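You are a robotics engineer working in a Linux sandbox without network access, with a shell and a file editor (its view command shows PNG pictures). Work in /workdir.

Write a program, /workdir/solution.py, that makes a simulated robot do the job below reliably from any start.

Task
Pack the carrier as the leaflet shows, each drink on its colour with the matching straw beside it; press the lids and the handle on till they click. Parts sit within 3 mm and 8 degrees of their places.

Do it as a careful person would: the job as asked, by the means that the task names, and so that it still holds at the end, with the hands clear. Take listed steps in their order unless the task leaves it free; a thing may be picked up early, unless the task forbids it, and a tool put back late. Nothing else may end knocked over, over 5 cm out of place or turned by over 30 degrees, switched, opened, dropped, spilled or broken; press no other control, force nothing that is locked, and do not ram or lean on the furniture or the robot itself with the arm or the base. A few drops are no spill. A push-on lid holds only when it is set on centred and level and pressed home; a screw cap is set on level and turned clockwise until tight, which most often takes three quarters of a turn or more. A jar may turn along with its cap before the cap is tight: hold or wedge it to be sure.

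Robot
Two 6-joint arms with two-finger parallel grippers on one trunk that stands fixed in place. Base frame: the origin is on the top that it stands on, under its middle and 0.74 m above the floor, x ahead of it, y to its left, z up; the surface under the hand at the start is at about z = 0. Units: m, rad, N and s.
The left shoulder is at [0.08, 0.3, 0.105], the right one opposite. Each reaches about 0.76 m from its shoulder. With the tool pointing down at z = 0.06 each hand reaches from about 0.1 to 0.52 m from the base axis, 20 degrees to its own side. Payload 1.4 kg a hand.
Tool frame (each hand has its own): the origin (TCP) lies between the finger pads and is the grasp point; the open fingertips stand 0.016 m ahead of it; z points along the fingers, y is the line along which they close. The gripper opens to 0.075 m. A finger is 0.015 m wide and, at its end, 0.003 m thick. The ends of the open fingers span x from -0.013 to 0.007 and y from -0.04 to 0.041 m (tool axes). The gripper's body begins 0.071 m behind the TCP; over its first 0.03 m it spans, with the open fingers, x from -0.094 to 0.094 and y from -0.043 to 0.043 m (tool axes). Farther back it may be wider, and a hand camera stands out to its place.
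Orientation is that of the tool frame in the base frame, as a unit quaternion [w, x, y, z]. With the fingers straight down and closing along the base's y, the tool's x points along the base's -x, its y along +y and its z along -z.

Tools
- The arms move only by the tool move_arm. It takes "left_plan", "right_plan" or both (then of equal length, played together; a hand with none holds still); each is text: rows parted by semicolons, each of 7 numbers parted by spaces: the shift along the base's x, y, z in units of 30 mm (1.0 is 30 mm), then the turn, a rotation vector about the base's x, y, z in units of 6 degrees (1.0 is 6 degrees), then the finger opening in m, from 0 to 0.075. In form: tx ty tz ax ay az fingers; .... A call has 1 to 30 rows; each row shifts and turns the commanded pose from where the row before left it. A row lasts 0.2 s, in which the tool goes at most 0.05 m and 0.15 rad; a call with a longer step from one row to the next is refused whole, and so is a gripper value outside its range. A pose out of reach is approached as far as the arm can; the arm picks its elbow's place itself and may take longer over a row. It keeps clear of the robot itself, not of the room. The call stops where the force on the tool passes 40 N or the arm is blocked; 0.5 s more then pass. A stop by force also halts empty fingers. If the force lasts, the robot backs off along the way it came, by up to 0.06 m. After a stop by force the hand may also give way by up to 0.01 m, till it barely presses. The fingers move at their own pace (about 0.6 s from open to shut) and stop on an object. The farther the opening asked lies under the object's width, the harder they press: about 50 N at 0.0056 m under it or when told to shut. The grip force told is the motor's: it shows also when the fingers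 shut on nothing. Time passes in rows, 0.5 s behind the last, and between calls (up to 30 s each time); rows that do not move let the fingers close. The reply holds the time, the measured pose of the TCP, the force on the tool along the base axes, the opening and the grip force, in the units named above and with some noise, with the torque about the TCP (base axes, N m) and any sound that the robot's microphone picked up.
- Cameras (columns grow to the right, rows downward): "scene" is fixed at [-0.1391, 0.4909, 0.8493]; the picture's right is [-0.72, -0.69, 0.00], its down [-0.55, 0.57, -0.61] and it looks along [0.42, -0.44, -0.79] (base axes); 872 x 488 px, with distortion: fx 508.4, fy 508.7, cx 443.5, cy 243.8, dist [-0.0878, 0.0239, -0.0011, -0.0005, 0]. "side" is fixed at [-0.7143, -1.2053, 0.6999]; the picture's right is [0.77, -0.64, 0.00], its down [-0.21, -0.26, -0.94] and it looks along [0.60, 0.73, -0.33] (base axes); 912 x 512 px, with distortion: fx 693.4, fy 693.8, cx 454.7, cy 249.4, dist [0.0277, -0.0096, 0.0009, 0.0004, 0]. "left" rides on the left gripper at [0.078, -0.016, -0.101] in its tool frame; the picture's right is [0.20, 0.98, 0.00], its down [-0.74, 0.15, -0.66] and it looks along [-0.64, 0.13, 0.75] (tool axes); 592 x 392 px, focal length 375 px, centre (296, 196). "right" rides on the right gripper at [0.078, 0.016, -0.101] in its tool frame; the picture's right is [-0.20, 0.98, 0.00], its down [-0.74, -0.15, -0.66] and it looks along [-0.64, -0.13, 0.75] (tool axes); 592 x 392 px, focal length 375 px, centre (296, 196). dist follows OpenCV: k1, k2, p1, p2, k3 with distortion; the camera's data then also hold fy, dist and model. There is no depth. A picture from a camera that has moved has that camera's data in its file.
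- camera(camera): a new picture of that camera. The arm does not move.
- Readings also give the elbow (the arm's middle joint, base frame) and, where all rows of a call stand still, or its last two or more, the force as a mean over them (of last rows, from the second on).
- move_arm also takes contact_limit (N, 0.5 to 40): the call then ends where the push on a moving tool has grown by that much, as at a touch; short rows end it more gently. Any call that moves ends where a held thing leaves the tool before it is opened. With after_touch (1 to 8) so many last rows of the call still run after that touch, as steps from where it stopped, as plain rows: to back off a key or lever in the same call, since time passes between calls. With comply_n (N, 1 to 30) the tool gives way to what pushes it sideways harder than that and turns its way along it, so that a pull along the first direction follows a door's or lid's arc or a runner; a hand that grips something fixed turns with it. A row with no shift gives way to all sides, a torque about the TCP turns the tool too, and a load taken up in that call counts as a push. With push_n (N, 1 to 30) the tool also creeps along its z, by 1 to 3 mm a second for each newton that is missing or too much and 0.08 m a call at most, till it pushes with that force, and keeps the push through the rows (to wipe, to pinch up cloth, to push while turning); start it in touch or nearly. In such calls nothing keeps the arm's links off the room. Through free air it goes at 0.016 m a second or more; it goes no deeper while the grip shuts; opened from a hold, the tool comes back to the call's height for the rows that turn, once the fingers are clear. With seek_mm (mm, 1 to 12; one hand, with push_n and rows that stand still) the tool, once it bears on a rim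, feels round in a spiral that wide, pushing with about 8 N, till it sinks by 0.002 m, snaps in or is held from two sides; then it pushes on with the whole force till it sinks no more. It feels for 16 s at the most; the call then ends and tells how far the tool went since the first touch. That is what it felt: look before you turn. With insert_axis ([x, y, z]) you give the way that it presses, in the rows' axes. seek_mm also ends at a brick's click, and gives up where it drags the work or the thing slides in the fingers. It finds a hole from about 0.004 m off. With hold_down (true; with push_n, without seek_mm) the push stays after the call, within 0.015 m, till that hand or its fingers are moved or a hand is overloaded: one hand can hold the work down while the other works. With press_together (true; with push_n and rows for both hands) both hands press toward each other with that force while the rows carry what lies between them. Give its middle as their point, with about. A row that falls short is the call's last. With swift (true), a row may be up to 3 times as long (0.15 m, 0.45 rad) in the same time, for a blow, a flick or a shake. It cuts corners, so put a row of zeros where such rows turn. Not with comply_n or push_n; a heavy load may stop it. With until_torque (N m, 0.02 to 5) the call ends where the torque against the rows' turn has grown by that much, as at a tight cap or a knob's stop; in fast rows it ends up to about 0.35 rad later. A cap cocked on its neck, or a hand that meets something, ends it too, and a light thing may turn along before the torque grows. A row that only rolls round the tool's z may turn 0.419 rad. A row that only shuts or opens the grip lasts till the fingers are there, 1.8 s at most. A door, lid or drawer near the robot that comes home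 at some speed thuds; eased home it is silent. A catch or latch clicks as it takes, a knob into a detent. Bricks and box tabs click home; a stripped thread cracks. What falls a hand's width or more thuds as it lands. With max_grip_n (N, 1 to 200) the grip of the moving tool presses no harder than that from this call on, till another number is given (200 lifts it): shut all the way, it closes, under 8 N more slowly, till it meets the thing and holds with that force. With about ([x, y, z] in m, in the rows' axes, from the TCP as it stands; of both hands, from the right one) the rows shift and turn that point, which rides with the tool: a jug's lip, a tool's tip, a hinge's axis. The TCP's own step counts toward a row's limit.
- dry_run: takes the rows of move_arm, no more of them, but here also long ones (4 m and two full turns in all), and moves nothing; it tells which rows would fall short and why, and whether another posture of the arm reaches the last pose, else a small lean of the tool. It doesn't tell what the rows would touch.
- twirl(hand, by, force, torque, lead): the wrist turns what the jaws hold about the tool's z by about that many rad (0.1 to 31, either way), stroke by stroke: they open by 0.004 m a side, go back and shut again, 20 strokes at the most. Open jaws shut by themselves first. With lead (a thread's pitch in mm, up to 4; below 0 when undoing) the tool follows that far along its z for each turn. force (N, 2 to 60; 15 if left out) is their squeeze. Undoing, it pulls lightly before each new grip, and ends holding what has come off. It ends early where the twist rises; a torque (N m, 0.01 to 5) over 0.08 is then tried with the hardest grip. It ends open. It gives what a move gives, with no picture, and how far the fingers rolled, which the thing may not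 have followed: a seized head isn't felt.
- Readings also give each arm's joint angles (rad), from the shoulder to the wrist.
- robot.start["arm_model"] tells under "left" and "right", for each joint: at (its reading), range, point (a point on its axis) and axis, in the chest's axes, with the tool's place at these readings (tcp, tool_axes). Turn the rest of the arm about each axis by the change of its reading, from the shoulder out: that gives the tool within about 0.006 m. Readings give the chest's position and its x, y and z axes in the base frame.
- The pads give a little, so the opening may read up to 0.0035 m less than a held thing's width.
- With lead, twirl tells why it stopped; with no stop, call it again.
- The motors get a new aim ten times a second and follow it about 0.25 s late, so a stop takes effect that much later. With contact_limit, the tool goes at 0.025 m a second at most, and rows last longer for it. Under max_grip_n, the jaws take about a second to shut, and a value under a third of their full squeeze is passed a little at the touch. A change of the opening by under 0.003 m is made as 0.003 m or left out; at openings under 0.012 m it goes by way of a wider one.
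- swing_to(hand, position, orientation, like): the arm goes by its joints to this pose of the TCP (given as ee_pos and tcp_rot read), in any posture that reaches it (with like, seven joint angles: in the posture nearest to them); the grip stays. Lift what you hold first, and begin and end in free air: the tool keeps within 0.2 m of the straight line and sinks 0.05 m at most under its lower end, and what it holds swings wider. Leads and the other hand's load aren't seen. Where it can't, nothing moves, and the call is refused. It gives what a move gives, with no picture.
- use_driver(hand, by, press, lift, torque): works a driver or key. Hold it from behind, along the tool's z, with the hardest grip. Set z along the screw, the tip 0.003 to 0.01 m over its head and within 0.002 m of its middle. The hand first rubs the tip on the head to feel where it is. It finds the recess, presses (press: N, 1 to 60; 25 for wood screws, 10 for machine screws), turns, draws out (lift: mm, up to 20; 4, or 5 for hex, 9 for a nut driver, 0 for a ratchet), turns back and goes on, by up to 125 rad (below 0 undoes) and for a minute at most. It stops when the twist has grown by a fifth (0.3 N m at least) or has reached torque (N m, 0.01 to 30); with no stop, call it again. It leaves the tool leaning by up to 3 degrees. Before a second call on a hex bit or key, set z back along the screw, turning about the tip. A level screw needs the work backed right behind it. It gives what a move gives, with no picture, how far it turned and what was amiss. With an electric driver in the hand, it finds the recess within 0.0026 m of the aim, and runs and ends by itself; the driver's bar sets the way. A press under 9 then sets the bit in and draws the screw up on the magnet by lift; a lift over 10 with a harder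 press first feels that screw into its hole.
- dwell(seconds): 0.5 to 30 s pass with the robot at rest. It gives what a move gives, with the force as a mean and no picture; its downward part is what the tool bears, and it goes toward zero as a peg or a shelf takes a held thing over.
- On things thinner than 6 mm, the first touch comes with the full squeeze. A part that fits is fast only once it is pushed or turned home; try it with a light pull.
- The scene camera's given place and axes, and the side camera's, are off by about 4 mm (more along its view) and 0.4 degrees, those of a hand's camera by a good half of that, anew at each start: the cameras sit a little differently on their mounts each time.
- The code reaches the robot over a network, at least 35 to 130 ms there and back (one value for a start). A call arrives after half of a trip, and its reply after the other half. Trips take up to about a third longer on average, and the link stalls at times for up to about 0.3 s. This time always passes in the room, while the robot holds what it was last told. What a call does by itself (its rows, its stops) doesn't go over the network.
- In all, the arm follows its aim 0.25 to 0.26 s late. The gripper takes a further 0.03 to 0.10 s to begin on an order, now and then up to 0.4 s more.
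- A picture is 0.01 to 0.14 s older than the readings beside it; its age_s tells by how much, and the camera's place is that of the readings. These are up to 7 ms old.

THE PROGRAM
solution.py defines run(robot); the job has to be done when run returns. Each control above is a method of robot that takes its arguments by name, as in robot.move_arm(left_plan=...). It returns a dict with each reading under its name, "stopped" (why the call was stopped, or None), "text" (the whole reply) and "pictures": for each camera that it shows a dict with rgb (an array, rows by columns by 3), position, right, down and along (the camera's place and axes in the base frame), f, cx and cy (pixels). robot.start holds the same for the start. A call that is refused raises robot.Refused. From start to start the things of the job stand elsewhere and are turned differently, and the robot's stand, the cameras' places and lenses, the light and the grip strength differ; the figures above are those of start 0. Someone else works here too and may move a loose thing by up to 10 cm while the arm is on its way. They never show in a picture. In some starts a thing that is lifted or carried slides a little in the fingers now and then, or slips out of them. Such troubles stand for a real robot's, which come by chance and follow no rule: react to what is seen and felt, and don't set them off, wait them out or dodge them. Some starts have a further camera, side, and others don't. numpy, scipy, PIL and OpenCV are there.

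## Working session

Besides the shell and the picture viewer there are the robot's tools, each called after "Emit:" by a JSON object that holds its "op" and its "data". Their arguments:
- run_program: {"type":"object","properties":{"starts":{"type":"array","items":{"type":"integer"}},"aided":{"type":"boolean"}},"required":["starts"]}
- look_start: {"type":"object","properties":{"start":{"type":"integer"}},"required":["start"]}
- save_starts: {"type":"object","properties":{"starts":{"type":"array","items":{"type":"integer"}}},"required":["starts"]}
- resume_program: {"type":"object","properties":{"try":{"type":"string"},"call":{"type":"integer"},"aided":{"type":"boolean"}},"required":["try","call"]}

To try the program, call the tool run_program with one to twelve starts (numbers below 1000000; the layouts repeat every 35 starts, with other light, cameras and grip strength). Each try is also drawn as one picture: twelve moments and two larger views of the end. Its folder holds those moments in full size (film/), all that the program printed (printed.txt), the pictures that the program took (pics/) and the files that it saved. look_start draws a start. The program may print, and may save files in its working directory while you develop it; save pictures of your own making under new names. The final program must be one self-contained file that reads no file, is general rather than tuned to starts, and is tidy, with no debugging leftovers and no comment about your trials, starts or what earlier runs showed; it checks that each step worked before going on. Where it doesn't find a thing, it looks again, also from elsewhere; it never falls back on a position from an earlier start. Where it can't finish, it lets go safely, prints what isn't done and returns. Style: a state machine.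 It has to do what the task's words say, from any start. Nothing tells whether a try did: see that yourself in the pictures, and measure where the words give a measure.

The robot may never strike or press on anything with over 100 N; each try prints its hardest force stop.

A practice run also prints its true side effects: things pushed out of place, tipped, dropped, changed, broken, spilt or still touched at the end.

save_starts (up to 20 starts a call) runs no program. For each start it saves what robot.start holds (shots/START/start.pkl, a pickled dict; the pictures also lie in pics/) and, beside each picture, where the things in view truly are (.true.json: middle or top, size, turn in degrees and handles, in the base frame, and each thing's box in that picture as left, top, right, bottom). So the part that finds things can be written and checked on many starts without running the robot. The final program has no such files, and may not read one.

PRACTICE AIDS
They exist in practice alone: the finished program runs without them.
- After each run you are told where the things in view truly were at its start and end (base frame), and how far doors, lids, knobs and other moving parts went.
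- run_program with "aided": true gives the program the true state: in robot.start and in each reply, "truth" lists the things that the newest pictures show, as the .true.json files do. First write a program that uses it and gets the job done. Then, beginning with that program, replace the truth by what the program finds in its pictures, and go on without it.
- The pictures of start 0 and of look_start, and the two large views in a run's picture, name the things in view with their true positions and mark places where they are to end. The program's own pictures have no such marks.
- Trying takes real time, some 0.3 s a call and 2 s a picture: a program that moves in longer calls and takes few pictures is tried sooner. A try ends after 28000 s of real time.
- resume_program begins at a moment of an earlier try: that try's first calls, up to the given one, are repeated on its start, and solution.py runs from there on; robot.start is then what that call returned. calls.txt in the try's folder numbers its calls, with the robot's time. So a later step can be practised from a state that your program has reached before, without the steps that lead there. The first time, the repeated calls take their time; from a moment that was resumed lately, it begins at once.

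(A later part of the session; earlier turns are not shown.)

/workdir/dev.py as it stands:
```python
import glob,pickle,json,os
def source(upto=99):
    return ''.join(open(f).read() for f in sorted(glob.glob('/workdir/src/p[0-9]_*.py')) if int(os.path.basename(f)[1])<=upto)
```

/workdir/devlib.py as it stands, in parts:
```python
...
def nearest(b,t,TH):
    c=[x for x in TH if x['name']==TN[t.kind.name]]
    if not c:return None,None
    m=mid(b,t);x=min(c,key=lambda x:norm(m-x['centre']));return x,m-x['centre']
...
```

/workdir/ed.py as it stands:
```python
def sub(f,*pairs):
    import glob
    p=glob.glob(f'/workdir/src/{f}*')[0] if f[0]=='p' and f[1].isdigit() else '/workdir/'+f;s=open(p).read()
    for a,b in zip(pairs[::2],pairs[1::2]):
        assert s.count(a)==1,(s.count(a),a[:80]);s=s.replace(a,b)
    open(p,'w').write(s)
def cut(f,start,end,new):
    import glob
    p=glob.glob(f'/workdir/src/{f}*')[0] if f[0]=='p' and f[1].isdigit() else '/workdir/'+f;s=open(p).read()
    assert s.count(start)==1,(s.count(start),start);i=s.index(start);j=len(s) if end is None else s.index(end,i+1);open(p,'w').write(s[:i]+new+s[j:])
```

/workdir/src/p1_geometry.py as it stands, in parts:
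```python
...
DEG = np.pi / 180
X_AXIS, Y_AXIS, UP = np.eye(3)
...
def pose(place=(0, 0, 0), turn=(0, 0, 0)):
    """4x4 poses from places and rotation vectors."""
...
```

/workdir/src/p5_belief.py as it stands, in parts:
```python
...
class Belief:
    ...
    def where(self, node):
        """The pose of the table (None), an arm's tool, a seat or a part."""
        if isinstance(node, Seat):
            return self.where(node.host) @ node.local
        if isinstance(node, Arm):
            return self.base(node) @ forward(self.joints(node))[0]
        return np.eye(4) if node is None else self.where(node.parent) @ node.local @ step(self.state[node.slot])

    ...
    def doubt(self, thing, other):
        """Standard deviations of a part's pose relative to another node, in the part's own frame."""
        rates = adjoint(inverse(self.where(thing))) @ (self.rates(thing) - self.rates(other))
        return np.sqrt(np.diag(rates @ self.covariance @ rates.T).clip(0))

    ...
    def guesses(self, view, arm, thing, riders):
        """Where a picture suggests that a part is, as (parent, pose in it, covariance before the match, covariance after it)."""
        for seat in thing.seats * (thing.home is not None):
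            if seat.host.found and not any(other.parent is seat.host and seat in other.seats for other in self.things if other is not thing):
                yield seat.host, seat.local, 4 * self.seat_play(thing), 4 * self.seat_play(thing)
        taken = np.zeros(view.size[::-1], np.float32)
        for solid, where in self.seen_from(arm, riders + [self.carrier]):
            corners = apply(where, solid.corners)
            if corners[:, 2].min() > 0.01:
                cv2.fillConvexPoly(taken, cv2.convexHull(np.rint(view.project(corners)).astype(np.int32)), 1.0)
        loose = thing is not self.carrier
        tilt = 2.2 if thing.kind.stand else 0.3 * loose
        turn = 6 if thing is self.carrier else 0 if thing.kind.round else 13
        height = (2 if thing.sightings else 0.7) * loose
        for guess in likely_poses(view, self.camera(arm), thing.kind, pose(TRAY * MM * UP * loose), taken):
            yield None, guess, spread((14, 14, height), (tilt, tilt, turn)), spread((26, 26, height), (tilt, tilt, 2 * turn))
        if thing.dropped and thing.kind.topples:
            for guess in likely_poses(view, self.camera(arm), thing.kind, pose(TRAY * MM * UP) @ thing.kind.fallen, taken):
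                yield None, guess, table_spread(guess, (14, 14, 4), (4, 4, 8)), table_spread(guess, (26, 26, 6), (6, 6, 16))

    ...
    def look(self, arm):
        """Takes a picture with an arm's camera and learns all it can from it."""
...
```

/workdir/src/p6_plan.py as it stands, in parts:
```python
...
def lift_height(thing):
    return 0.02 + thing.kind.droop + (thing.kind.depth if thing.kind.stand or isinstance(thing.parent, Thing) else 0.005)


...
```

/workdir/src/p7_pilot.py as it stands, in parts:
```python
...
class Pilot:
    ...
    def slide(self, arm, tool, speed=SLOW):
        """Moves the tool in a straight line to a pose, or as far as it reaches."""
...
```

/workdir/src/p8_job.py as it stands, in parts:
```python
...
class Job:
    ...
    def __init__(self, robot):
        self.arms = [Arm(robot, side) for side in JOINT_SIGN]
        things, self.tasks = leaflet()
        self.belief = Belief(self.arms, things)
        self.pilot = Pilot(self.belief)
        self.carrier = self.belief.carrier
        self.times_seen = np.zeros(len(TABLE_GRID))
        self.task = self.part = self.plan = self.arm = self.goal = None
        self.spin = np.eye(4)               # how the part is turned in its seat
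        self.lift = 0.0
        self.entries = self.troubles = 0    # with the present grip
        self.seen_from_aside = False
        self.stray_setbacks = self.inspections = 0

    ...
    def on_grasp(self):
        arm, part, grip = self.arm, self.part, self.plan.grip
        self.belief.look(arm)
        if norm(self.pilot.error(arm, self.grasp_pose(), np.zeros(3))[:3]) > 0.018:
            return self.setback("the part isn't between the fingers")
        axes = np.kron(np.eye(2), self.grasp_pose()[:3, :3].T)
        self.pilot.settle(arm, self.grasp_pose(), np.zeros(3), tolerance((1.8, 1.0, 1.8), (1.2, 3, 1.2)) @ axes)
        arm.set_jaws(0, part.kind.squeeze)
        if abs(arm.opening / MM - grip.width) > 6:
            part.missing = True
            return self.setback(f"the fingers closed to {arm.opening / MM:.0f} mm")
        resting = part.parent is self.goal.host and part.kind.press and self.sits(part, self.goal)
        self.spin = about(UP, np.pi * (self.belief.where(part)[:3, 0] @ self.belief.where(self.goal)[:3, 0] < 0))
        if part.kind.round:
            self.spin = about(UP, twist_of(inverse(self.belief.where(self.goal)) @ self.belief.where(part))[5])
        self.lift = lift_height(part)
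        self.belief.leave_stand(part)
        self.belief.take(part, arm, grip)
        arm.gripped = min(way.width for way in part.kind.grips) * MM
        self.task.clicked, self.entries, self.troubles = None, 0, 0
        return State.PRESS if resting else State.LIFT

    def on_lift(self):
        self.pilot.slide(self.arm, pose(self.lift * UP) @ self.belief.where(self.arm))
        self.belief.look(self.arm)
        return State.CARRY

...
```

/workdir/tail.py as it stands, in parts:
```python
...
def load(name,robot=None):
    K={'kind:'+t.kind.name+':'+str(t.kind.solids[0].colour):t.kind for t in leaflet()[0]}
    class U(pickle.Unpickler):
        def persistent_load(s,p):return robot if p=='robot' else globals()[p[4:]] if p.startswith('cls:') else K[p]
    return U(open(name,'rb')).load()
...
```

```bash
cd /workdir && cat > e15.py <<'EOF'
from ed import *
sub('p5','''        tilt = 2.2 if thing.kind.stand else 0.3 * loose
''','''        tilt = 10 if thing.dropped else 2.2 if thing.kind.stand else 0.3 * loose
''','''        height = (2 if thing.sightings else 0.7) * loose
''','''        height = (6 if thing.dropped else 2 if thing.sightings else 0.7) * loose
''')
sub('p8','''        self.lift = 0.0
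''','''        self.clear_height = 0.0             # at which the part is free of where it stood
''','''        self.lift = lift_height(part)
''','''        self.clear_height = self.belief.where(part)[2, 3] + lift_height(part)
''','''        self.pilot.slide(self.arm, pose(self.lift * UP) @ self.belief.where(self.arm))
        self.belief.look(self.arm)
''','''        """Raises the part, and once more if it is seen to have slid down in the fingers."""
        for _ in range(2):
            short = self.clear_height - self.belief.where(self.part)[2, 3]
            if short > 0.012:
                self.pilot.slide(self.arm, pose(short * UP) @ self.belief.where(self.arm))
                self.belief.look(self.arm)
''')
EOF
python e15.py; cat > an57.py <<'EOF'
# replay looks a..b of a run, carrying the belief
from rp import *
np.set_printoptions(precision=0,suppress=True,linewidth=200)
run,a,z=sys.argv[1],int(sys.argv[2]),int(sys.argv[3]);j=load(f'runs/{run}/st/look{a:03d}.pkl')['job'];b=j.belief
T=[t for t in b.things if t.dropped and t.missing]
for k in range(a,z):
    d=load(f'runs/{run}/st/look{k:03d}.pkl')
    for x,o in zip(j.arms,d['job'].arms):x.q,x.aim,x.opening=o.q.copy(),o.aim.copy(),o.opening
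    arm=next(x for x in j.arms if x.side==d['side']);arm.shoot=lambda:d['pic'];b.look(arm)
    for t in T:
        x,e=nearest(b,t,d['truth']);print(run,k,t.name,'miss' if t.missing else 's%d'%t.sightings,b.where(t)[:3,3]*1000,'tilt %.0f'%np.degrees(np.arccos(b.where(t)[2,2])),x and (e*1000,x['tilt']),b.doubt(t,None)[3:5]/DEG)
EOF
export OMP_NUM_THREADS=1; (timeout 280 python an57.py 020_start0 51 59; timeout 280 python an57.py 020_start4 49 57) > o1.txt 2>&1 & timeout 280 python an57.py 020_start6 44 52 > o2.txt 2>&1; timeout 280 python an57.py 020_start9 46 54 >> o2.txt 2>&1; wait; cat o1.txt o2.txt
```

```text
020_start0 51 lid 4 s1 [ 384. -174.    7.] tilt 12 (array([ 3., -3., -5.]), 19) [1. 1.]
020_start0 52 lid 4 s1 [ 384. -174.    7.] tilt 12 (array([ 3., -3., -5.]), 19) [1. 1.]
020_start0 53 lid 4 s1 [ 384. -174.    7.] tilt 12 (array([ 3., -3., -5.]), 19) [1. 1.]
020_start0 54 lid 4 s2 [ 382. -172.   17.] tilt 15 (array([ 1., -2.,  5.]), 19) [1. 1.]
020_start0 55 lid 4 s3 [ 382. -173.   15.] tilt 16 (array([ 1., -3.,  3.]), 19) [1. 1.]
020_start0 56 lid 4 s4 [ 383. -174.   13.] tilt 17 (array([ 2., -4.,  0.]), 19) [1. 1.]
020_start0 57 lid 4 s5 [ 383. -174.   13.] tilt 17 (array([ 2., -4.,  0.]), 19) [0. 0.]
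020_start0 58 lid 4 s6 [ 383. -174.   13.] tilt 18 (array([ 2., -4.,  0.]), 19) [0. 0.]
020_start4 49 lid 3 miss [ 414. -108.    0.] tilt 0 (array([ 14.,  14., -12.]), 20) [0. 0.]
020_start4 50 lid 3 miss [ 414. -108.    0.] tilt 0 (array([ 14.,  14., -12.]), 20) [0. 0.]
020_start4 51 lid 3 s1 [ 415. -121.    7.] tilt 20 (array([15., -2., -5.]), 20) [1. 1.]
020_start4 52 lid 3 s2 [ 412. -119.   12.] tilt 20 (array([11., -1., -1.]), 20) [1. 1.]
020_start4 53 lid 3 s3 [ 411. -119.   13.] tilt 19 (array([10., -1.,  0.]), 20) [1. 1.]
020_start4 54 lid 3 s4 [ 410. -119.   13.] tilt 20 (array([10., -1.,  1.]), 20) [0. 0.]
020_start4 55 lid 3 s5 [ 410. -119.   13.] tilt 19 (array([10., -1.,  1.]), 20) [0. 0.]
020_start4 56 lid 3 s5 [ 410. -119.   13.] tilt 19 (array([10., -1.,  1.]), 20) [0. 0.]
020_start6 44 lid 1 s1 [ 407. -190.   12.] tilt 8 (array([17.,  2., -7.]), 8) [1. 1.]
020_start6 45 lid 1 s2 [ 404. -189.   14.] tilt 8 (array([14.,  2., -5.]), 8) [1. 1.]
020_start6 46 lid 1 s3 [ 400. -189.   18.] tilt 8 (array([10.,  2., -1.]), 8) [0. 1.]
020_start6 47 lid 1 s4 [ 400. -189.   19.] tilt 8 (array([10.,  2., -0.]), 8) [0. 0.]
020_start6 48 lid 1 s4 [ 400. -189.   19.] tilt 8 (array([10.,  2., -0.]), 8) [0. 0.]
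020_start6 49 lid 1 s5 [ 400. -189.   19.] tilt 8 (array([10.,  2., -0.]), 8) [0. 0.]
020_start6 50 lid 1 s5 [ 400. -189.   19.] tilt 8 (array([ 9.,  2., -0.]), 8) [0. 0.]
020_start6 51 lid 1 s6 [ 400. -189.   19.] tilt 8 (array([ 9.,  2., -0.]), 8) [0. 0.]
020_start9 46 lid 3 s1 [ 372. -130.    8.] tilt 16 (array([-1., -2., -3.]), 16) [1. 1.]
020_start9 47 lid 3 s2 [ 370. -130.   11.] tilt 15 (array([-3., -2.,  0.]), 16) [1. 1.]
020_start9 48 lid 3 s3 [ 370. -130.   11.] tilt 16 (array([-3., -2., -0.]), 16) [1. 1.]
020_start9 49 lid 3 s4 [ 370. -130.   11.] tilt 16 (array([-3., -2., -0.]), 16) [0. 0.]
020_start9 50 lid 3 s5 [ 370. -130.   11.] tilt 15 (array([-3., -2.,  0.]), 16) [0. 0.]
020_start9 51 lid 3 s6 [ 370. -130.   11.] tilt 15 (array([-3., -2.,  0.]), 16) [0. 0.]
020_start9 52 lid 3 s7 [ 370. -130.   11.] tilt 15 (array([-3., -2.,  0.]), 16) [0. 0.]
020_start9 53 lid 3 s8 [ 370. -130.   11.] tilt 15 (array([-3., -2., -0.]), 16) [0. 0.]
```

```bash
cd /workdir && ls && wc -l src/* && cat sm.py && cat tplan.py && cat mk.py
```

```text
an1.py
an10.py
an11.py
an12.py
an13.py
an14.py
an15.py
an16.py
an17.py
an18.py
an19.py
an2.py
an20.py
an21.py
an22.py
an23.py
an24.py
an25.py
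an26.py
an27.py
an28.py
an29.py
an3.py
an30.py
an31.py
an32.py
an4.py
an40.py
an41.py
an42.py
an43.py
an44.py
an45.py
an46.py
an47.py
an48.py
an49.py
an5.py
an50.py
an51.py
an52.py
an53.py
an54.py
an55.py
an56.py
an57.py
an6.py
an7.py
an8.py
an9.py
ba.py
ba2.py
dev.py
devlib.py
e1.py
e10.py
e11.py
e12.py
e13.py
e14.py
e15.py
e2.py
e3.py
e4.py
e5.py
e6.py
e7.py
e8.py
e9.py
ed.py
explib.py
f1.pkl
f2.pkl
fit2.py
fit3.py
fitfinger.py
fitshape.py
g.npy
hook1.py
hook2.py
hookcam.py
kin.py
lg.py
mk.py
mont.py
o1.txt
o2.txt
ov.py
pics
reach.py
rp.py
runs
shots
sm.py
solution.py
src
src_bak1
src_bak2
src_bak3
src_bak4
src_bak5
start0
t1.py
tags.py
tail.py
tb.py
tm.py
tplan.py
view
vis0.py
zoom.py
   208 src/p1_geometry.py
   115 src/p2_parts.py
   309 src/p3_vision.py
   124 src/p4_arm.py
   376 src/p5_belief.py
   333 src/p6_plan.py
   100 src/p7_pilot.py
   438 src/p8_job.py
  2003 total
# python sm.py runs... : per task state sequence
import sys,re
AB=dict(TOUCH='T',APPROACH='A',GRASP='G',LIFT='l',CARRY='c',ALIGN='a',INSERT='I',PRESS='P',RELEASE='R',CHECK='k',RECOVER='!',LET_GO='X',WITHDRAW='w',SURVEY='s',INSPECT='N',FINISH='F',CHOOSE='',RAISE='')
for r in sys.argv[1:]:
    out=[];cur=None
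    for l in open(f'runs/{r}/log.txt'):
        m=re.match(r'^([A-Z_]+) call (\d+) t (\d+) ?(.*)',l)
        if m:
            if m[1] in('APPROACH','TOUCH'):
                k=re.match(r'(.*) (left|right) lean (-?\d+)',m[4]);n=k[1].replace('lid of the ','L-').replace(' drink','').replace(' straw','/')
                out.append(f'{n}:{k[2][0]}{k[3]}{"*" if "SPOT" in m[4] else ""} ')
            if not out:out.append('')
            out[-1]+=AB[m[1]]
        elif 'heard: snap' in l:out[-1]+='+'
        elif 'Traceback' in l:out[-1]+='CRASH'
    out=[re.sub(r's{4,}',lambda m:'s%d'%len(m[0]),o).replace('AGlcaI','.').replace('Rks','') for o in out]
    print(r,' | '.join(out))
from dev import *
exec(source(6));import time,sys
np.set_printoptions(precision=2,suppress=True,linewidth=200)
class R: Refused=Exception
def setup(n):
    r=R();r.start=pickle.load(open(f'shots/{n}/start.pkl','rb'));arms=[Arm(r,h) for h in('left','right')]
    TH=json.load(open(f'shots/{n}/pics/000_scene.true.json'))['things'];things=[];k=iter(['pink','green','yellow','blue']);k2=iter(['pink','green','yellow','blue']);W=[]
    for t in TH:
        nm=t['name'];c=''
        if 'jelly' in nm:c=next(k);K=drink(c)
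        elif 'straw' in nm:c=next(k2);K=straw(c)
        else:K={'cup carrier':CARRIER,'drink lid':LID,'tall ice pack':PACK,'syrup bottle':BOTTLE,'carrier handle':HANDLE}[nm]
        things.append(Thing((c+' '+K.name).strip(),K));W.append(pose(t['centre'][:2]+[t['foot_top_z'][0]],[0,0,t['yaw']*DEG]))
    b=Belief(arms,things);b.state[:]=0
    for t,w in zip(things,W): b.put(t,None,w,np.zeros((6,6)));t.in_stand=bool(t.kind.stand)
    return b
if __name__=='__main__':
  for n in map(int,sys.argv[1:]):
    b=setup(n);C=b.where(b.carrier);o='%d '%n;t0=time.time();wells=iter(WELLS.values())
    for name in('drink','lid','bottle','ice pack','straw','handle'):
        o+=' |'+name[:3]
        for t in[t for t in b.things if t.kind.name==name]:
            c=t.name.split()[0];xy=WELLS[c] if name=='drink' else next(wells) if name=='lid' else SOCKETS[c] if name=='straw' else(107,0) if name=='bottle' else(0,0)
            seat=C@pose(np.array([*xy,FLOOR+(79 if name=='lid' else 0)])*MM);P=best_plan(b,t,Seat(None,seat,t.kind.depth))
            if P: p=P;o+=' %s%.0f%s'%(p.arm.side[0],np.degrees(np.arctan2(-p.hold[2,0],-p.hold[2,2])),'' if p.goal.local is seat else 'SPOT%s%.0f'%(p.goal.local[:2,3],twist_of(p.goal.local)[5]/DEG))+('@%s%s'%(p.grip.point[1],'xyz'[p.grip.axis.argmax()]) if name=='handle' else '@%d'%p.grip.point[2] if name in('straw','bottle','ice pack') else '')
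            else:o+=' NONE'
            b.leave_stand(t);b.put(t,None,seat,np.zeros((6,6)));t.in_stand=False
    print(o,'%.0fs'%(time.time()-t0),flush=True)
import sys
from dev import source
# python mk.py final | python mk.py dev "CFG overrides"
s=source(9)
if sys.argv[1]!='final': s+='\n# ======== dev tail\n'+open('/workdir/devlib.py').read()+open('/workdir/tail.py').read()+'\n'+'\n'.join(sys.argv[2:])+'\n'
open('/workdir/solution.py','w').write(s);compile(s,'s','exec')
```

```bash
cd /workdir && sed -i "s/CHOOSE='',/CHOOSE='',SHOW='S',/" sm.py && ls shots | tr '\n' ' ' && (OMP_NUM_THREADS=1 timeout 3000 python tplan.py $(seq 0 13) $(seq 15 34) > tplan_out.txt 2>&1 &) ; cat src/p1_geometry.py src/p2_parts.py
```

```text
0 1 10 11 12 13 15 16 17 18 19 2 20 21 22 23 24 25 26 27 28 29 3 30 31 32 33 34 4 49 5 6 7 8 9 """Pack the drinks carrier as its leaflet shows.

The hand cameras' pictures are matched against outlines of the known parts. One Kalman filter turns
the matches into the poses of all parts and a calibration of both arms. Grips and routes are planned
against that belief, and a state machine takes the parts in the leaflet's order, checking each step.
Lengths are in metres and angles in radians, except where a table says millimetres or degrees.
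"""
import contextlib
import itertools
from dataclasses import dataclass, field
from enum import Enum

import cv2
import numpy as np
from scipy.ndimage import gaussian_filter1d, maximum_filter1d
from scipy.spatial import ConvexHull, cKDTree
from scipy.spatial.transform import Rotation

MM = 0.001
DEG = np.pi / 180
X_AXIS, Y_AXIS, UP = np.eye(3)
RANDOM = np.random.default_rng(0)
norm = np.linalg.norm
inverse = np.linalg.inv


# ---------------------------------------------------------------- poses and solids

def pose(place=(0, 0, 0), turn=(0, 0, 0)):
    """4x4 poses from places and rotation vectors."""
    place, turn = np.broadcast_arrays(np.asarray(place, float), np.asarray(turn, float))
    result = np.zeros(place.shape[:-1] + (4, 4))
    result[..., :3, :3] = Rotation.from_rotvec(np.array(turn).reshape(-1, 3)).as_matrix().reshape(place.shape + (3,))
    result[..., :3, 3] = place
    result[..., 3, 3] = 1
    return result


def frame(x, y, z, place):
    """4x4 poses from three axes and a place."""
    result = np.zeros(np.shape(place)[:-1] + (4, 4))
    result[..., :3, :] = np.stack(np.broadcast_arrays(x, y, z, place), -1)
    result[..., 3, 3] = 1
    return result


def about(axis, angles):
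    return pose(turn=np.multiply.outer(angles, axis))


def step(twist):
    return pose(twist[..., :3], twist[..., 3:])


def twist_of(change):
    return np.r_[change[:3, 3], Rotation.from_matrix(change[:3, :3]).as_rotvec()]


def apply(where, points):
    return points @ np.swapaxes(where[..., :3, :3], -1, -2) + where[..., None, :3, 3]


def adjoint(where):
    """Carries a twist (shift, turn) from the frame `where` into its parent frame."""
    axes = where[:3, :3]
    return np.block([[axes, np.cross(where[:3, 3], axes.T).T], [np.zeros((3, 3)), axes]])


def step_rates(parent, twist):
    """The twists in the outer frame that the six numbers of `twist` give the pose parent @ step(twist)."""
    return np.c_[adjoint(parent)[:, :3], adjoint(parent @ pose(twist[:3], twist[3:] / 2))[:, 3:]]


def unit(vectors):
    return vectors / np.maximum(norm(vectors, axis=-1, keepdims=True), 1e-12)


def spread(shift_mm, turn_deg):
    """Covariance of a twist."""
    return np.diag(np.r_[np.broadcast_to(shift_mm, 3) * MM, np.broadcast_to(turn_deg, 3) * DEG] ** 2)


def thinned(points, spacing):
    """Indices of one point from each cell of a grid."""
    return np.sort(np.unique(np.floor(points / spacing).astype(int), axis=0, return_index=True)[1])


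class Solid:
    """A convex body: its corners, bounding planes and points spread over its skin. One with a colour is
    looked for in pictures; `look` tells how its outline shows, if not by that colour ("" for not at all)."""

    def __init__(self, corners_mm, colour=None, look=None):
        self.colour, self.look = colour, colour if look is None else look
        self.corners = np.asarray(corners_mm, float) * MM
        hull = ConvexHull(self.corners)
        faces = self.corners[hull.simplices]
        areas = norm(np.cross(faces[:, 1] - faces[:, 0], faces[:, 2] - faces[:, 0]), axis=1)
        bevels = unit(np.array([n for n in itertools.product((0, -1, 1), repeat=3) if any(n)], float))
        normals = []
        for normal in np.vstack([hull.equations[np.argsort(-areas)[:100], :3], bevels]):
            if not normals or (np.array(normals) @ normal).max() < 0.975:
                normals.append(normal)
        self.normals = np.array(normals)
        self.offsets = (self.corners @ self.normals.T).max(0)
        self.middle = (self.corners.min(0) + self.corners.max(0)) / 2
        self.radius = norm(self.corners - self.middle, axis=1).max()
        count = int(areas.sum() / (4 * MM) ** 2)
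        shares = RANDOM.dirichlet([0.5] * 3, count)[..., None]
        skin = np.vstack([self.corners, (faces[RANDOM.choice(len(faces), count, p=areas / areas.sum())] * shares).sum(1)])
        self.skin = skin[thinned(skin - self.middle, 9 * MM)]

    def gap(self, points):
        """How far the points lie outside (never more than their true distance)."""
        return (points @ self.normals.T - self.offsets).max(-1)

    def crossed(self, start, ends, grow=0.0, reach=1.0):
        """Whether the lines from start to the ends, scaled by reach, pass through the body."""
        outside = self.normals @ start - self.offsets - grow
        rate = (ends - start) @ self.normals.T
        at = -outside / np.where(np.abs(rate) < 1e-12, 1e-12, rate)
        return np.where(rate < 0, at, 0).max(1) < np.where(rate >= 0, at, reach).min(1).clip(None, reach)


def lathe(profile, colour=None, look=None, at=(0, 0)):
    """A round solid from (radius, height) pairs in mm."""
    angles = np.arange(48) * 2 * np.pi / 48
    return Solid([(at[0] + r * np.cos(a), at[1] + r * np.sin(a), z) for r, z in profile for a in angles], colour, look)


def block(low, high, rounding=0.0, colour=None, look=None):
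    """A box between two corners in mm, its edges rounded by one radius or one for each axis."""
    low, high = np.array(low, float) + rounding, np.array(high, float) - rounding
    octant = np.unique(unit(np.array([n for n in itertools.product((0, 1, 2), repeat=3) if any(n)], float)), axis=0)
    corners = [np.where(side, high + octant * rounding, low - octant * rounding) for side in itertools.product((0, 1), repeat=3)]
    return Solid(np.unique(np.vstack(corners).round(3), axis=0), colour, look)


def loop(middle, half, rounding):
    """Points and outward normals, about 3 mm apart, round a level rounded rectangle given in mm."""
    angles = np.arange(64) * 2 * np.pi / 64 + np.pi / 64
    ways = np.c_[np.cos(angles), np.sin(angles)]
    corners = np.sign(ways) * (np.array(half, float) - rounding) + ways * rounding
    corners = np.vstack([corners, corners[:1]])
    run = np.r_[0, norm(np.diff(corners, axis=0), axis=1).cumsum()]
    at = np.linspace(0, run[-1], int(run[-1] / 3), endpoint=False)
    here, ahead, behind = (np.stack([np.interp(at + d, run, c, period=run[-1]) for c in corners.T], 1) for d in (0, 0.5, -0.5))
    return (np.c_[here, 0 * at] + middle) * MM, unit(np.cross(np.c_[ahead - behind, 0 * at], UP))


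# ---------------------------------------------------------------- the arms' build

UPPER_ARM, FOREARM, FOREARM_RISE, WRIST, HAND, CRANK, SHOULDER_OUT = 0.264, 0.245, 0.06, 0.074, 0.1663, 0.044, 0.02
JOINTS = [0, 1, 3, 4, 5, 6]
JOINT_ZERO = np.array([0, 0, 0, 0, np.pi / 2, 0])
JOINT_SIGN = {"left": np.array([-1, 1, 1, 1, 1, -1]), "right": np.array([1, 1, 1, 1, -1, 1])}


def forward(q):
    """Tool poses over the arm's base, and the joints' axes and places, for joint angles of any batch shape."""
    sin, cos = np.sin(q)[..., None], np.cos(q)[..., None]
    out = cos[..., 0, :] * X_AXIS + sin[..., 0, :] * Y_AXIS
    side = np.cross(UP, out)

    def pitched(angle):
        return np.sin(angle)[..., None] * out + np.cos(angle)[..., None] * UP

    _, upper, fore, wrist = np.moveaxis(np.cumsum(q[..., :4] * [0, 1, 1, 1], -1), -1, 0)
    shoulder = SHOULDER_OUT * out
    elbow = shoulder + UPPER_ARM * pitched(upper)
    bend = elbow + FOREARM * pitched(fore) + FOREARM_RISE * pitched(fore - np.pi / 2)
    swivel = bend + WRIST * pitched(wrist)
    under = pitched(wrist + np.pi / 2)
    z = cos[..., 4, :] * pitched(wrist) + sin[..., 4, :] * side
    x = cos[..., 5, :] * under + sin[..., 5, :] * np.cross(z, under)
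    axes = np.stack([UP + 0 * out, side, side, side, -under, z], -2)
    places = np.stack([0 * out, shoulder, elbow, bend, swivel, swivel], -2)
    return frame(x, np.cross(z, x), z, swivel + HAND * z + CRANK * x), axes, places


def backward(tool):
    """Joint angles for tool poses over the arm's base; NaN where out of reach."""
    x, z = tool[..., :3, 0], tool[..., :3, 2]
    swivel = tool[..., :3, 3] - HAND * z - CRANK * x
    heading = np.arctan2(swivel[..., 1], swivel[..., 0])
    out = np.stack([np.cos(heading), np.sin(heading), 0 * heading], -1)
    wrist = np.pi / 2 + np.arctan2(-z[..., 2], (z * out).sum(-1))
    ahead = (swivel * out).sum(-1) - SHOULDER_OUT - WRIST * np.sin(wrist)
    above = swivel[..., 2] - WRIST * np.cos(wrist)
    span = np.hypot(FOREARM, FOREARM_RISE)
    folded = (ahead ** 2 + above ** 2 - UPPER_ARM ** 2 - span ** 2) / (2 * UPPER_ARM * span)
    fold = np.arccos(np.where(np.abs(folded) < 0.98, folded, np.nan))
    upper = np.arctan2(ahead, above) - np.arctan2(span * np.sin(fold), UPPER_ARM + span * np.cos(fold))
    elbow = fold + np.arctan2(FOREARM_RISE, FOREARM)
    under = np.cos(wrist)[..., None] * out - np.sin(wrist)[..., None] * UP
    swing = np.arcsin(np.clip((z * np.cross(UP, out)).sum(-1), -1, 1))
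    roll = np.arctan2((x * np.cross(z, under)).sum(-1), (x * under).sum(-1))
    return np.stack([heading, upper, elbow, wrist - upper - elbow, swing, roll], -1)


def weight_torque(q):
    """Rough torque of the arm's own weight on each joint, by which the links sag."""
    tool, axes, places = forward(q)
    loads = [(1, 1.2, places[..., 1:3, :].mean(-2)), (2, 1.0, places[..., 2:4, :].mean(-2)), (3, 0.4, places[..., 4, :]),
             (4, 0.4, places[..., 5, :]), (5, 0.7, (tool @ [0.05, 0, -0.1, 1])[..., :3])]
    return sum((np.arange(6) <= joint) * mass * 9.81 * (np.cross(UP, at[..., None, :] - places) * axes).sum(-1)
               for joint, mass, at in loads)


# ---------------------------------------------------------------- the hand and the parts (mm)

OPEN = 0.075
CAMERA_PLACE, CAMERA_ALONG = np.array([0.078, -0.0162, -0.101]), unit(np.array([-0.6427, 0.1332, 0.7544]))
FINGER_CUTS = [(14.9, 6.4, -4.2, 0, 2.8), (2.2, 7.5, -15.9, 0, 2.9), (-12.7, 6.9, -29.2, 0.8, 7.4), (-55.1, 6.8, -66.2, 3.2, 25.2),
               (-71, 7.5, -66, 3.2, 24.8)]
HEEL_CUTS = [(-24, -30, -46, 1, 12), (-49, -30, -95, 3, 24), (-71, -30, -95, 3, 25)]


def camera_mount(side):
    mirror = [1, 1 if side == "left" else -1, 1]
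    along = CAMERA_ALONG * mirror
    right = unit(np.cross(UP, along)) * -1
    return frame(right, np.cross(along, right), along, CAMERA_PLACE * mirror)


def finger(sign, cuts):
    """A piece of a finger, from cuts (z, x near, x far, y inner, y outer)."""
    return Solid([(x, sign * y, z) for z, *xs, inner, outer in cuts for x in xs for y in (inner, outer)], "grey")


def palm(side):
    """Rail, motor, the camera's strut and the camera."""
    y = -16 if side == "left" else 16
    rail = Solid([(x, side_y, z) for x, z in ((-95, -105), (-95, -69), (9, -66), (4, -105)) for side_y in (-45, 45)])
    return [rail, lathe([(33, -100), (33, -190)], at=(-44, 0)),
            block((-20, y - 8, -125), (70, y + 8, -103)), block((60, y - 16, -124), (95, y + 16, -85), 5)]


FINGERS = {sign: [finger(sign, cuts) for cuts in (FINGER_CUTS[:3], FINGER_CUTS[2:])] for sign in (-1, 1)}
HEELS = {sign: finger(sign, HEEL_CUTS) for sign in (-1, 1)}
PALMS = {side: palm(side) for side in JOINT_SIGN}

COLOURS = {"green": (1, 1), "blue": (1, -1), "yellow": (-1, -1), "pink": (-1, 1)}
FLOOR, TRAY = 7.7, 3.0
WELLS = {colour: (61 * x, 43 * y) for colour, (x, y) in COLOURS.items()}
SOCKETS = {colour: (111 * x, 66 * y) for colour, (x, y) in COLOURS.items()}
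RIMS = ([((*at, 26.7), (26.7, 26.7), 26.7) for at in WELLS.values()] + [((*at, 43), (9.1, 9.1), 9.1) for at in SOCKETS.values()]
        + [((107, 0, 22.6), (17.1, 17.1), 17.1), ((0, 0, 24.7), (14.1, 38.1), 5.5)] + [((0, y, 22.8), (9.95, 8.9), 5.2) for y in (-68, 68)])


def ring(middle, half, rounding):
    x, y, z = middle
    points = loop((x, y, 0), np.add(half, 1), rounding + 1)[0] / MM
    return Solid(np.vstack([points, points + z * UP]))


@dataclass(eq=False)
class Grip:
    """A place to hold a part (mm), the axis that the fingers close along, the width there, and how much it is disliked."""
    point: tuple
    axis: np.ndarray
    width: float
    cost: float = 0.0


@dataclass(eq=False)
class Kind:
    """A sort of part. Its frame has the origin under its middle and z up; the first solid is the one searched for."""
    name: str
    solids: list
    grips: list = field(default_factory=list)
    round: bool = True
    squeeze: float = 25.0                        # N
    max_tilt: float = 50 * DEG                   # while carried
    easy_lean: float = 35 * DEG                  # of the hand that holds it
    depth: float = 0.0                           # how far it goes down into its seat
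    droop: float = 0.0                           # how far it can slide down in the fingers and still be held
    press: float = 0.0                           # N to press it home, if it clicks
    crown: float = 0.0                           # the height of a flat top that shut fingertips can press on
    topples: bool = True                         # when it is dropped
    stand: list = field(default_factory=list)    # the sleeves it is handed out in
    rims: dict = field(default_factory=dict)     # level edges that are no part of its silhouette
    marks: dict = field(default_factory=dict)    # points of another colour

    def __post_init__(self):
        self.skin = np.vstack([solid.skin for solid in self.solids])
        self.foot = self.skin[self.skin[:, 2] < 25 * MM]
        fallen = about(Y_AXIS, 90 * DEG)
        self.fallen = pose(-apply(fallen, self.skin)[:, 2].min() * UP) @ fallen


def circles(*rings):
    """Points and outward normals of level circles, each given as (radius, height)."""
    return [np.vstack(column) for column in zip(*(loop((0, 0, z), (r, r), r) for r, z in rings))]


def drink(colour):
    solids = [lathe([(21.5, 1.1), (26.5, 76)], colour, "plain"), lathe([(26.5, 76), (27, 81.4)]), lathe([(20, 80), (23, 85)])]
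    rims = {"plain": circles((26.1, 81.4)), "richer": circles((22.2, 21.2), (24.1, 51.15)), "paler": circles((22.9, 33.6), (24.8, 62.55))}
    return Kind("drink", solids, [Grip((0, 0, 72), Y_AXIS, 52)], squeeze=30, max_tilt=12 * DEG, depth=19 * MM, droop=18 * MM, rims=rims)


def straw(colour):
    return Kind("straw", [lathe([(6, 0), (6, 150)], colour)], [Grip((0, 0, z), Y_AXIS, 12, (z - 70) / 100) for z in (70, 85, 100, 115, 135)],
                squeeze=15, depth=35.3 * MM, stand=[lathe([(9.9, 0.3), (9.9, 30.2)], "grey")])


LID = Kind("lid", [lathe([(29.6, 0), (29.6, 8.3)], "white", "grey"), lathe([(21, 8), (17.8, 22.2)], "white", "grey")],
           [Grip((0, 0, z), Y_AXIS, 39, (z - 25) / 10) for z in (26.3, 28)], easy_lean=28 * DEG, depth=6 * MM, press=32, topples=False,
           rims={"lit face": circles((17.8, 22.2), (29.7, 8.1))})
BOTTLE = Kind("bottle", [lathe([(14, 0), (14, 51), (10.5, 59)], "brown", "plain"), lathe([(9, 59.6), (9, 70.6), (7.8, 71.8)], "white", "grey")],
              [Grip((0, 0, 43), Y_AXIS, 28), Grip((0, 0, 53), Y_AXIS, 28, 0.4), Grip((0, 0, 76), Y_AXIS, 18, 1.4)], depth=15 * MM)
PACK = Kind("ice pack", [block((-11.2, -35.3, 0), (11.2, 35.3, 70), 5.5, "blue")],
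            [Grip((0, 0, z), X_AXIS, 22, (z - 58) / 20) for z in (58, 68)] + [Grip((0, 0, 45), Y_AXIS, 70.6, 4.0)], round=False, depth=17 * MM)
HANDLE = Kind("handle", [block((-9.2, -75, 125), (9.2, 75, 142.5), 5.3, "orange")]
              + [block((-7, y - 6, 0), (7, y + 6, 132), (2, 2, 0), "orange") for y in (-68, 68)],
              [Grip((0, y, 134), X_AXIS, 18, (y / 35) ** 2) for y in (0, -25, 25, -50, 50)] + [Grip((0, y, 134), UP, 17, 1 + (y / 35) ** 2) for y in (0, -30, 30)],
              round=False, squeeze=200, depth=15 * MM, press=34, crown=142.5 * MM,
              stand=[block((-11, y - 10, 0), (11, y + 10, 13)) for y in (-68, 68)])
CARRIER = Kind("carrier", [block((-129, -84, 0), (129, 84, 21.5), (11, 11, 0), "teal", "")] + [ring(*rim) for rim in RIMS], round=False,
               rims={"rim": [np.vstack(column) for column in zip(*(loop(*rim) for rim in RIMS))], "teal": loop((0, 0, 22), (128.6, 83.6), 11)},
               marks={colour: loop((*at, FLOOR), (8, 8), 8)[0] for colour, at in WELLS.items()})
```

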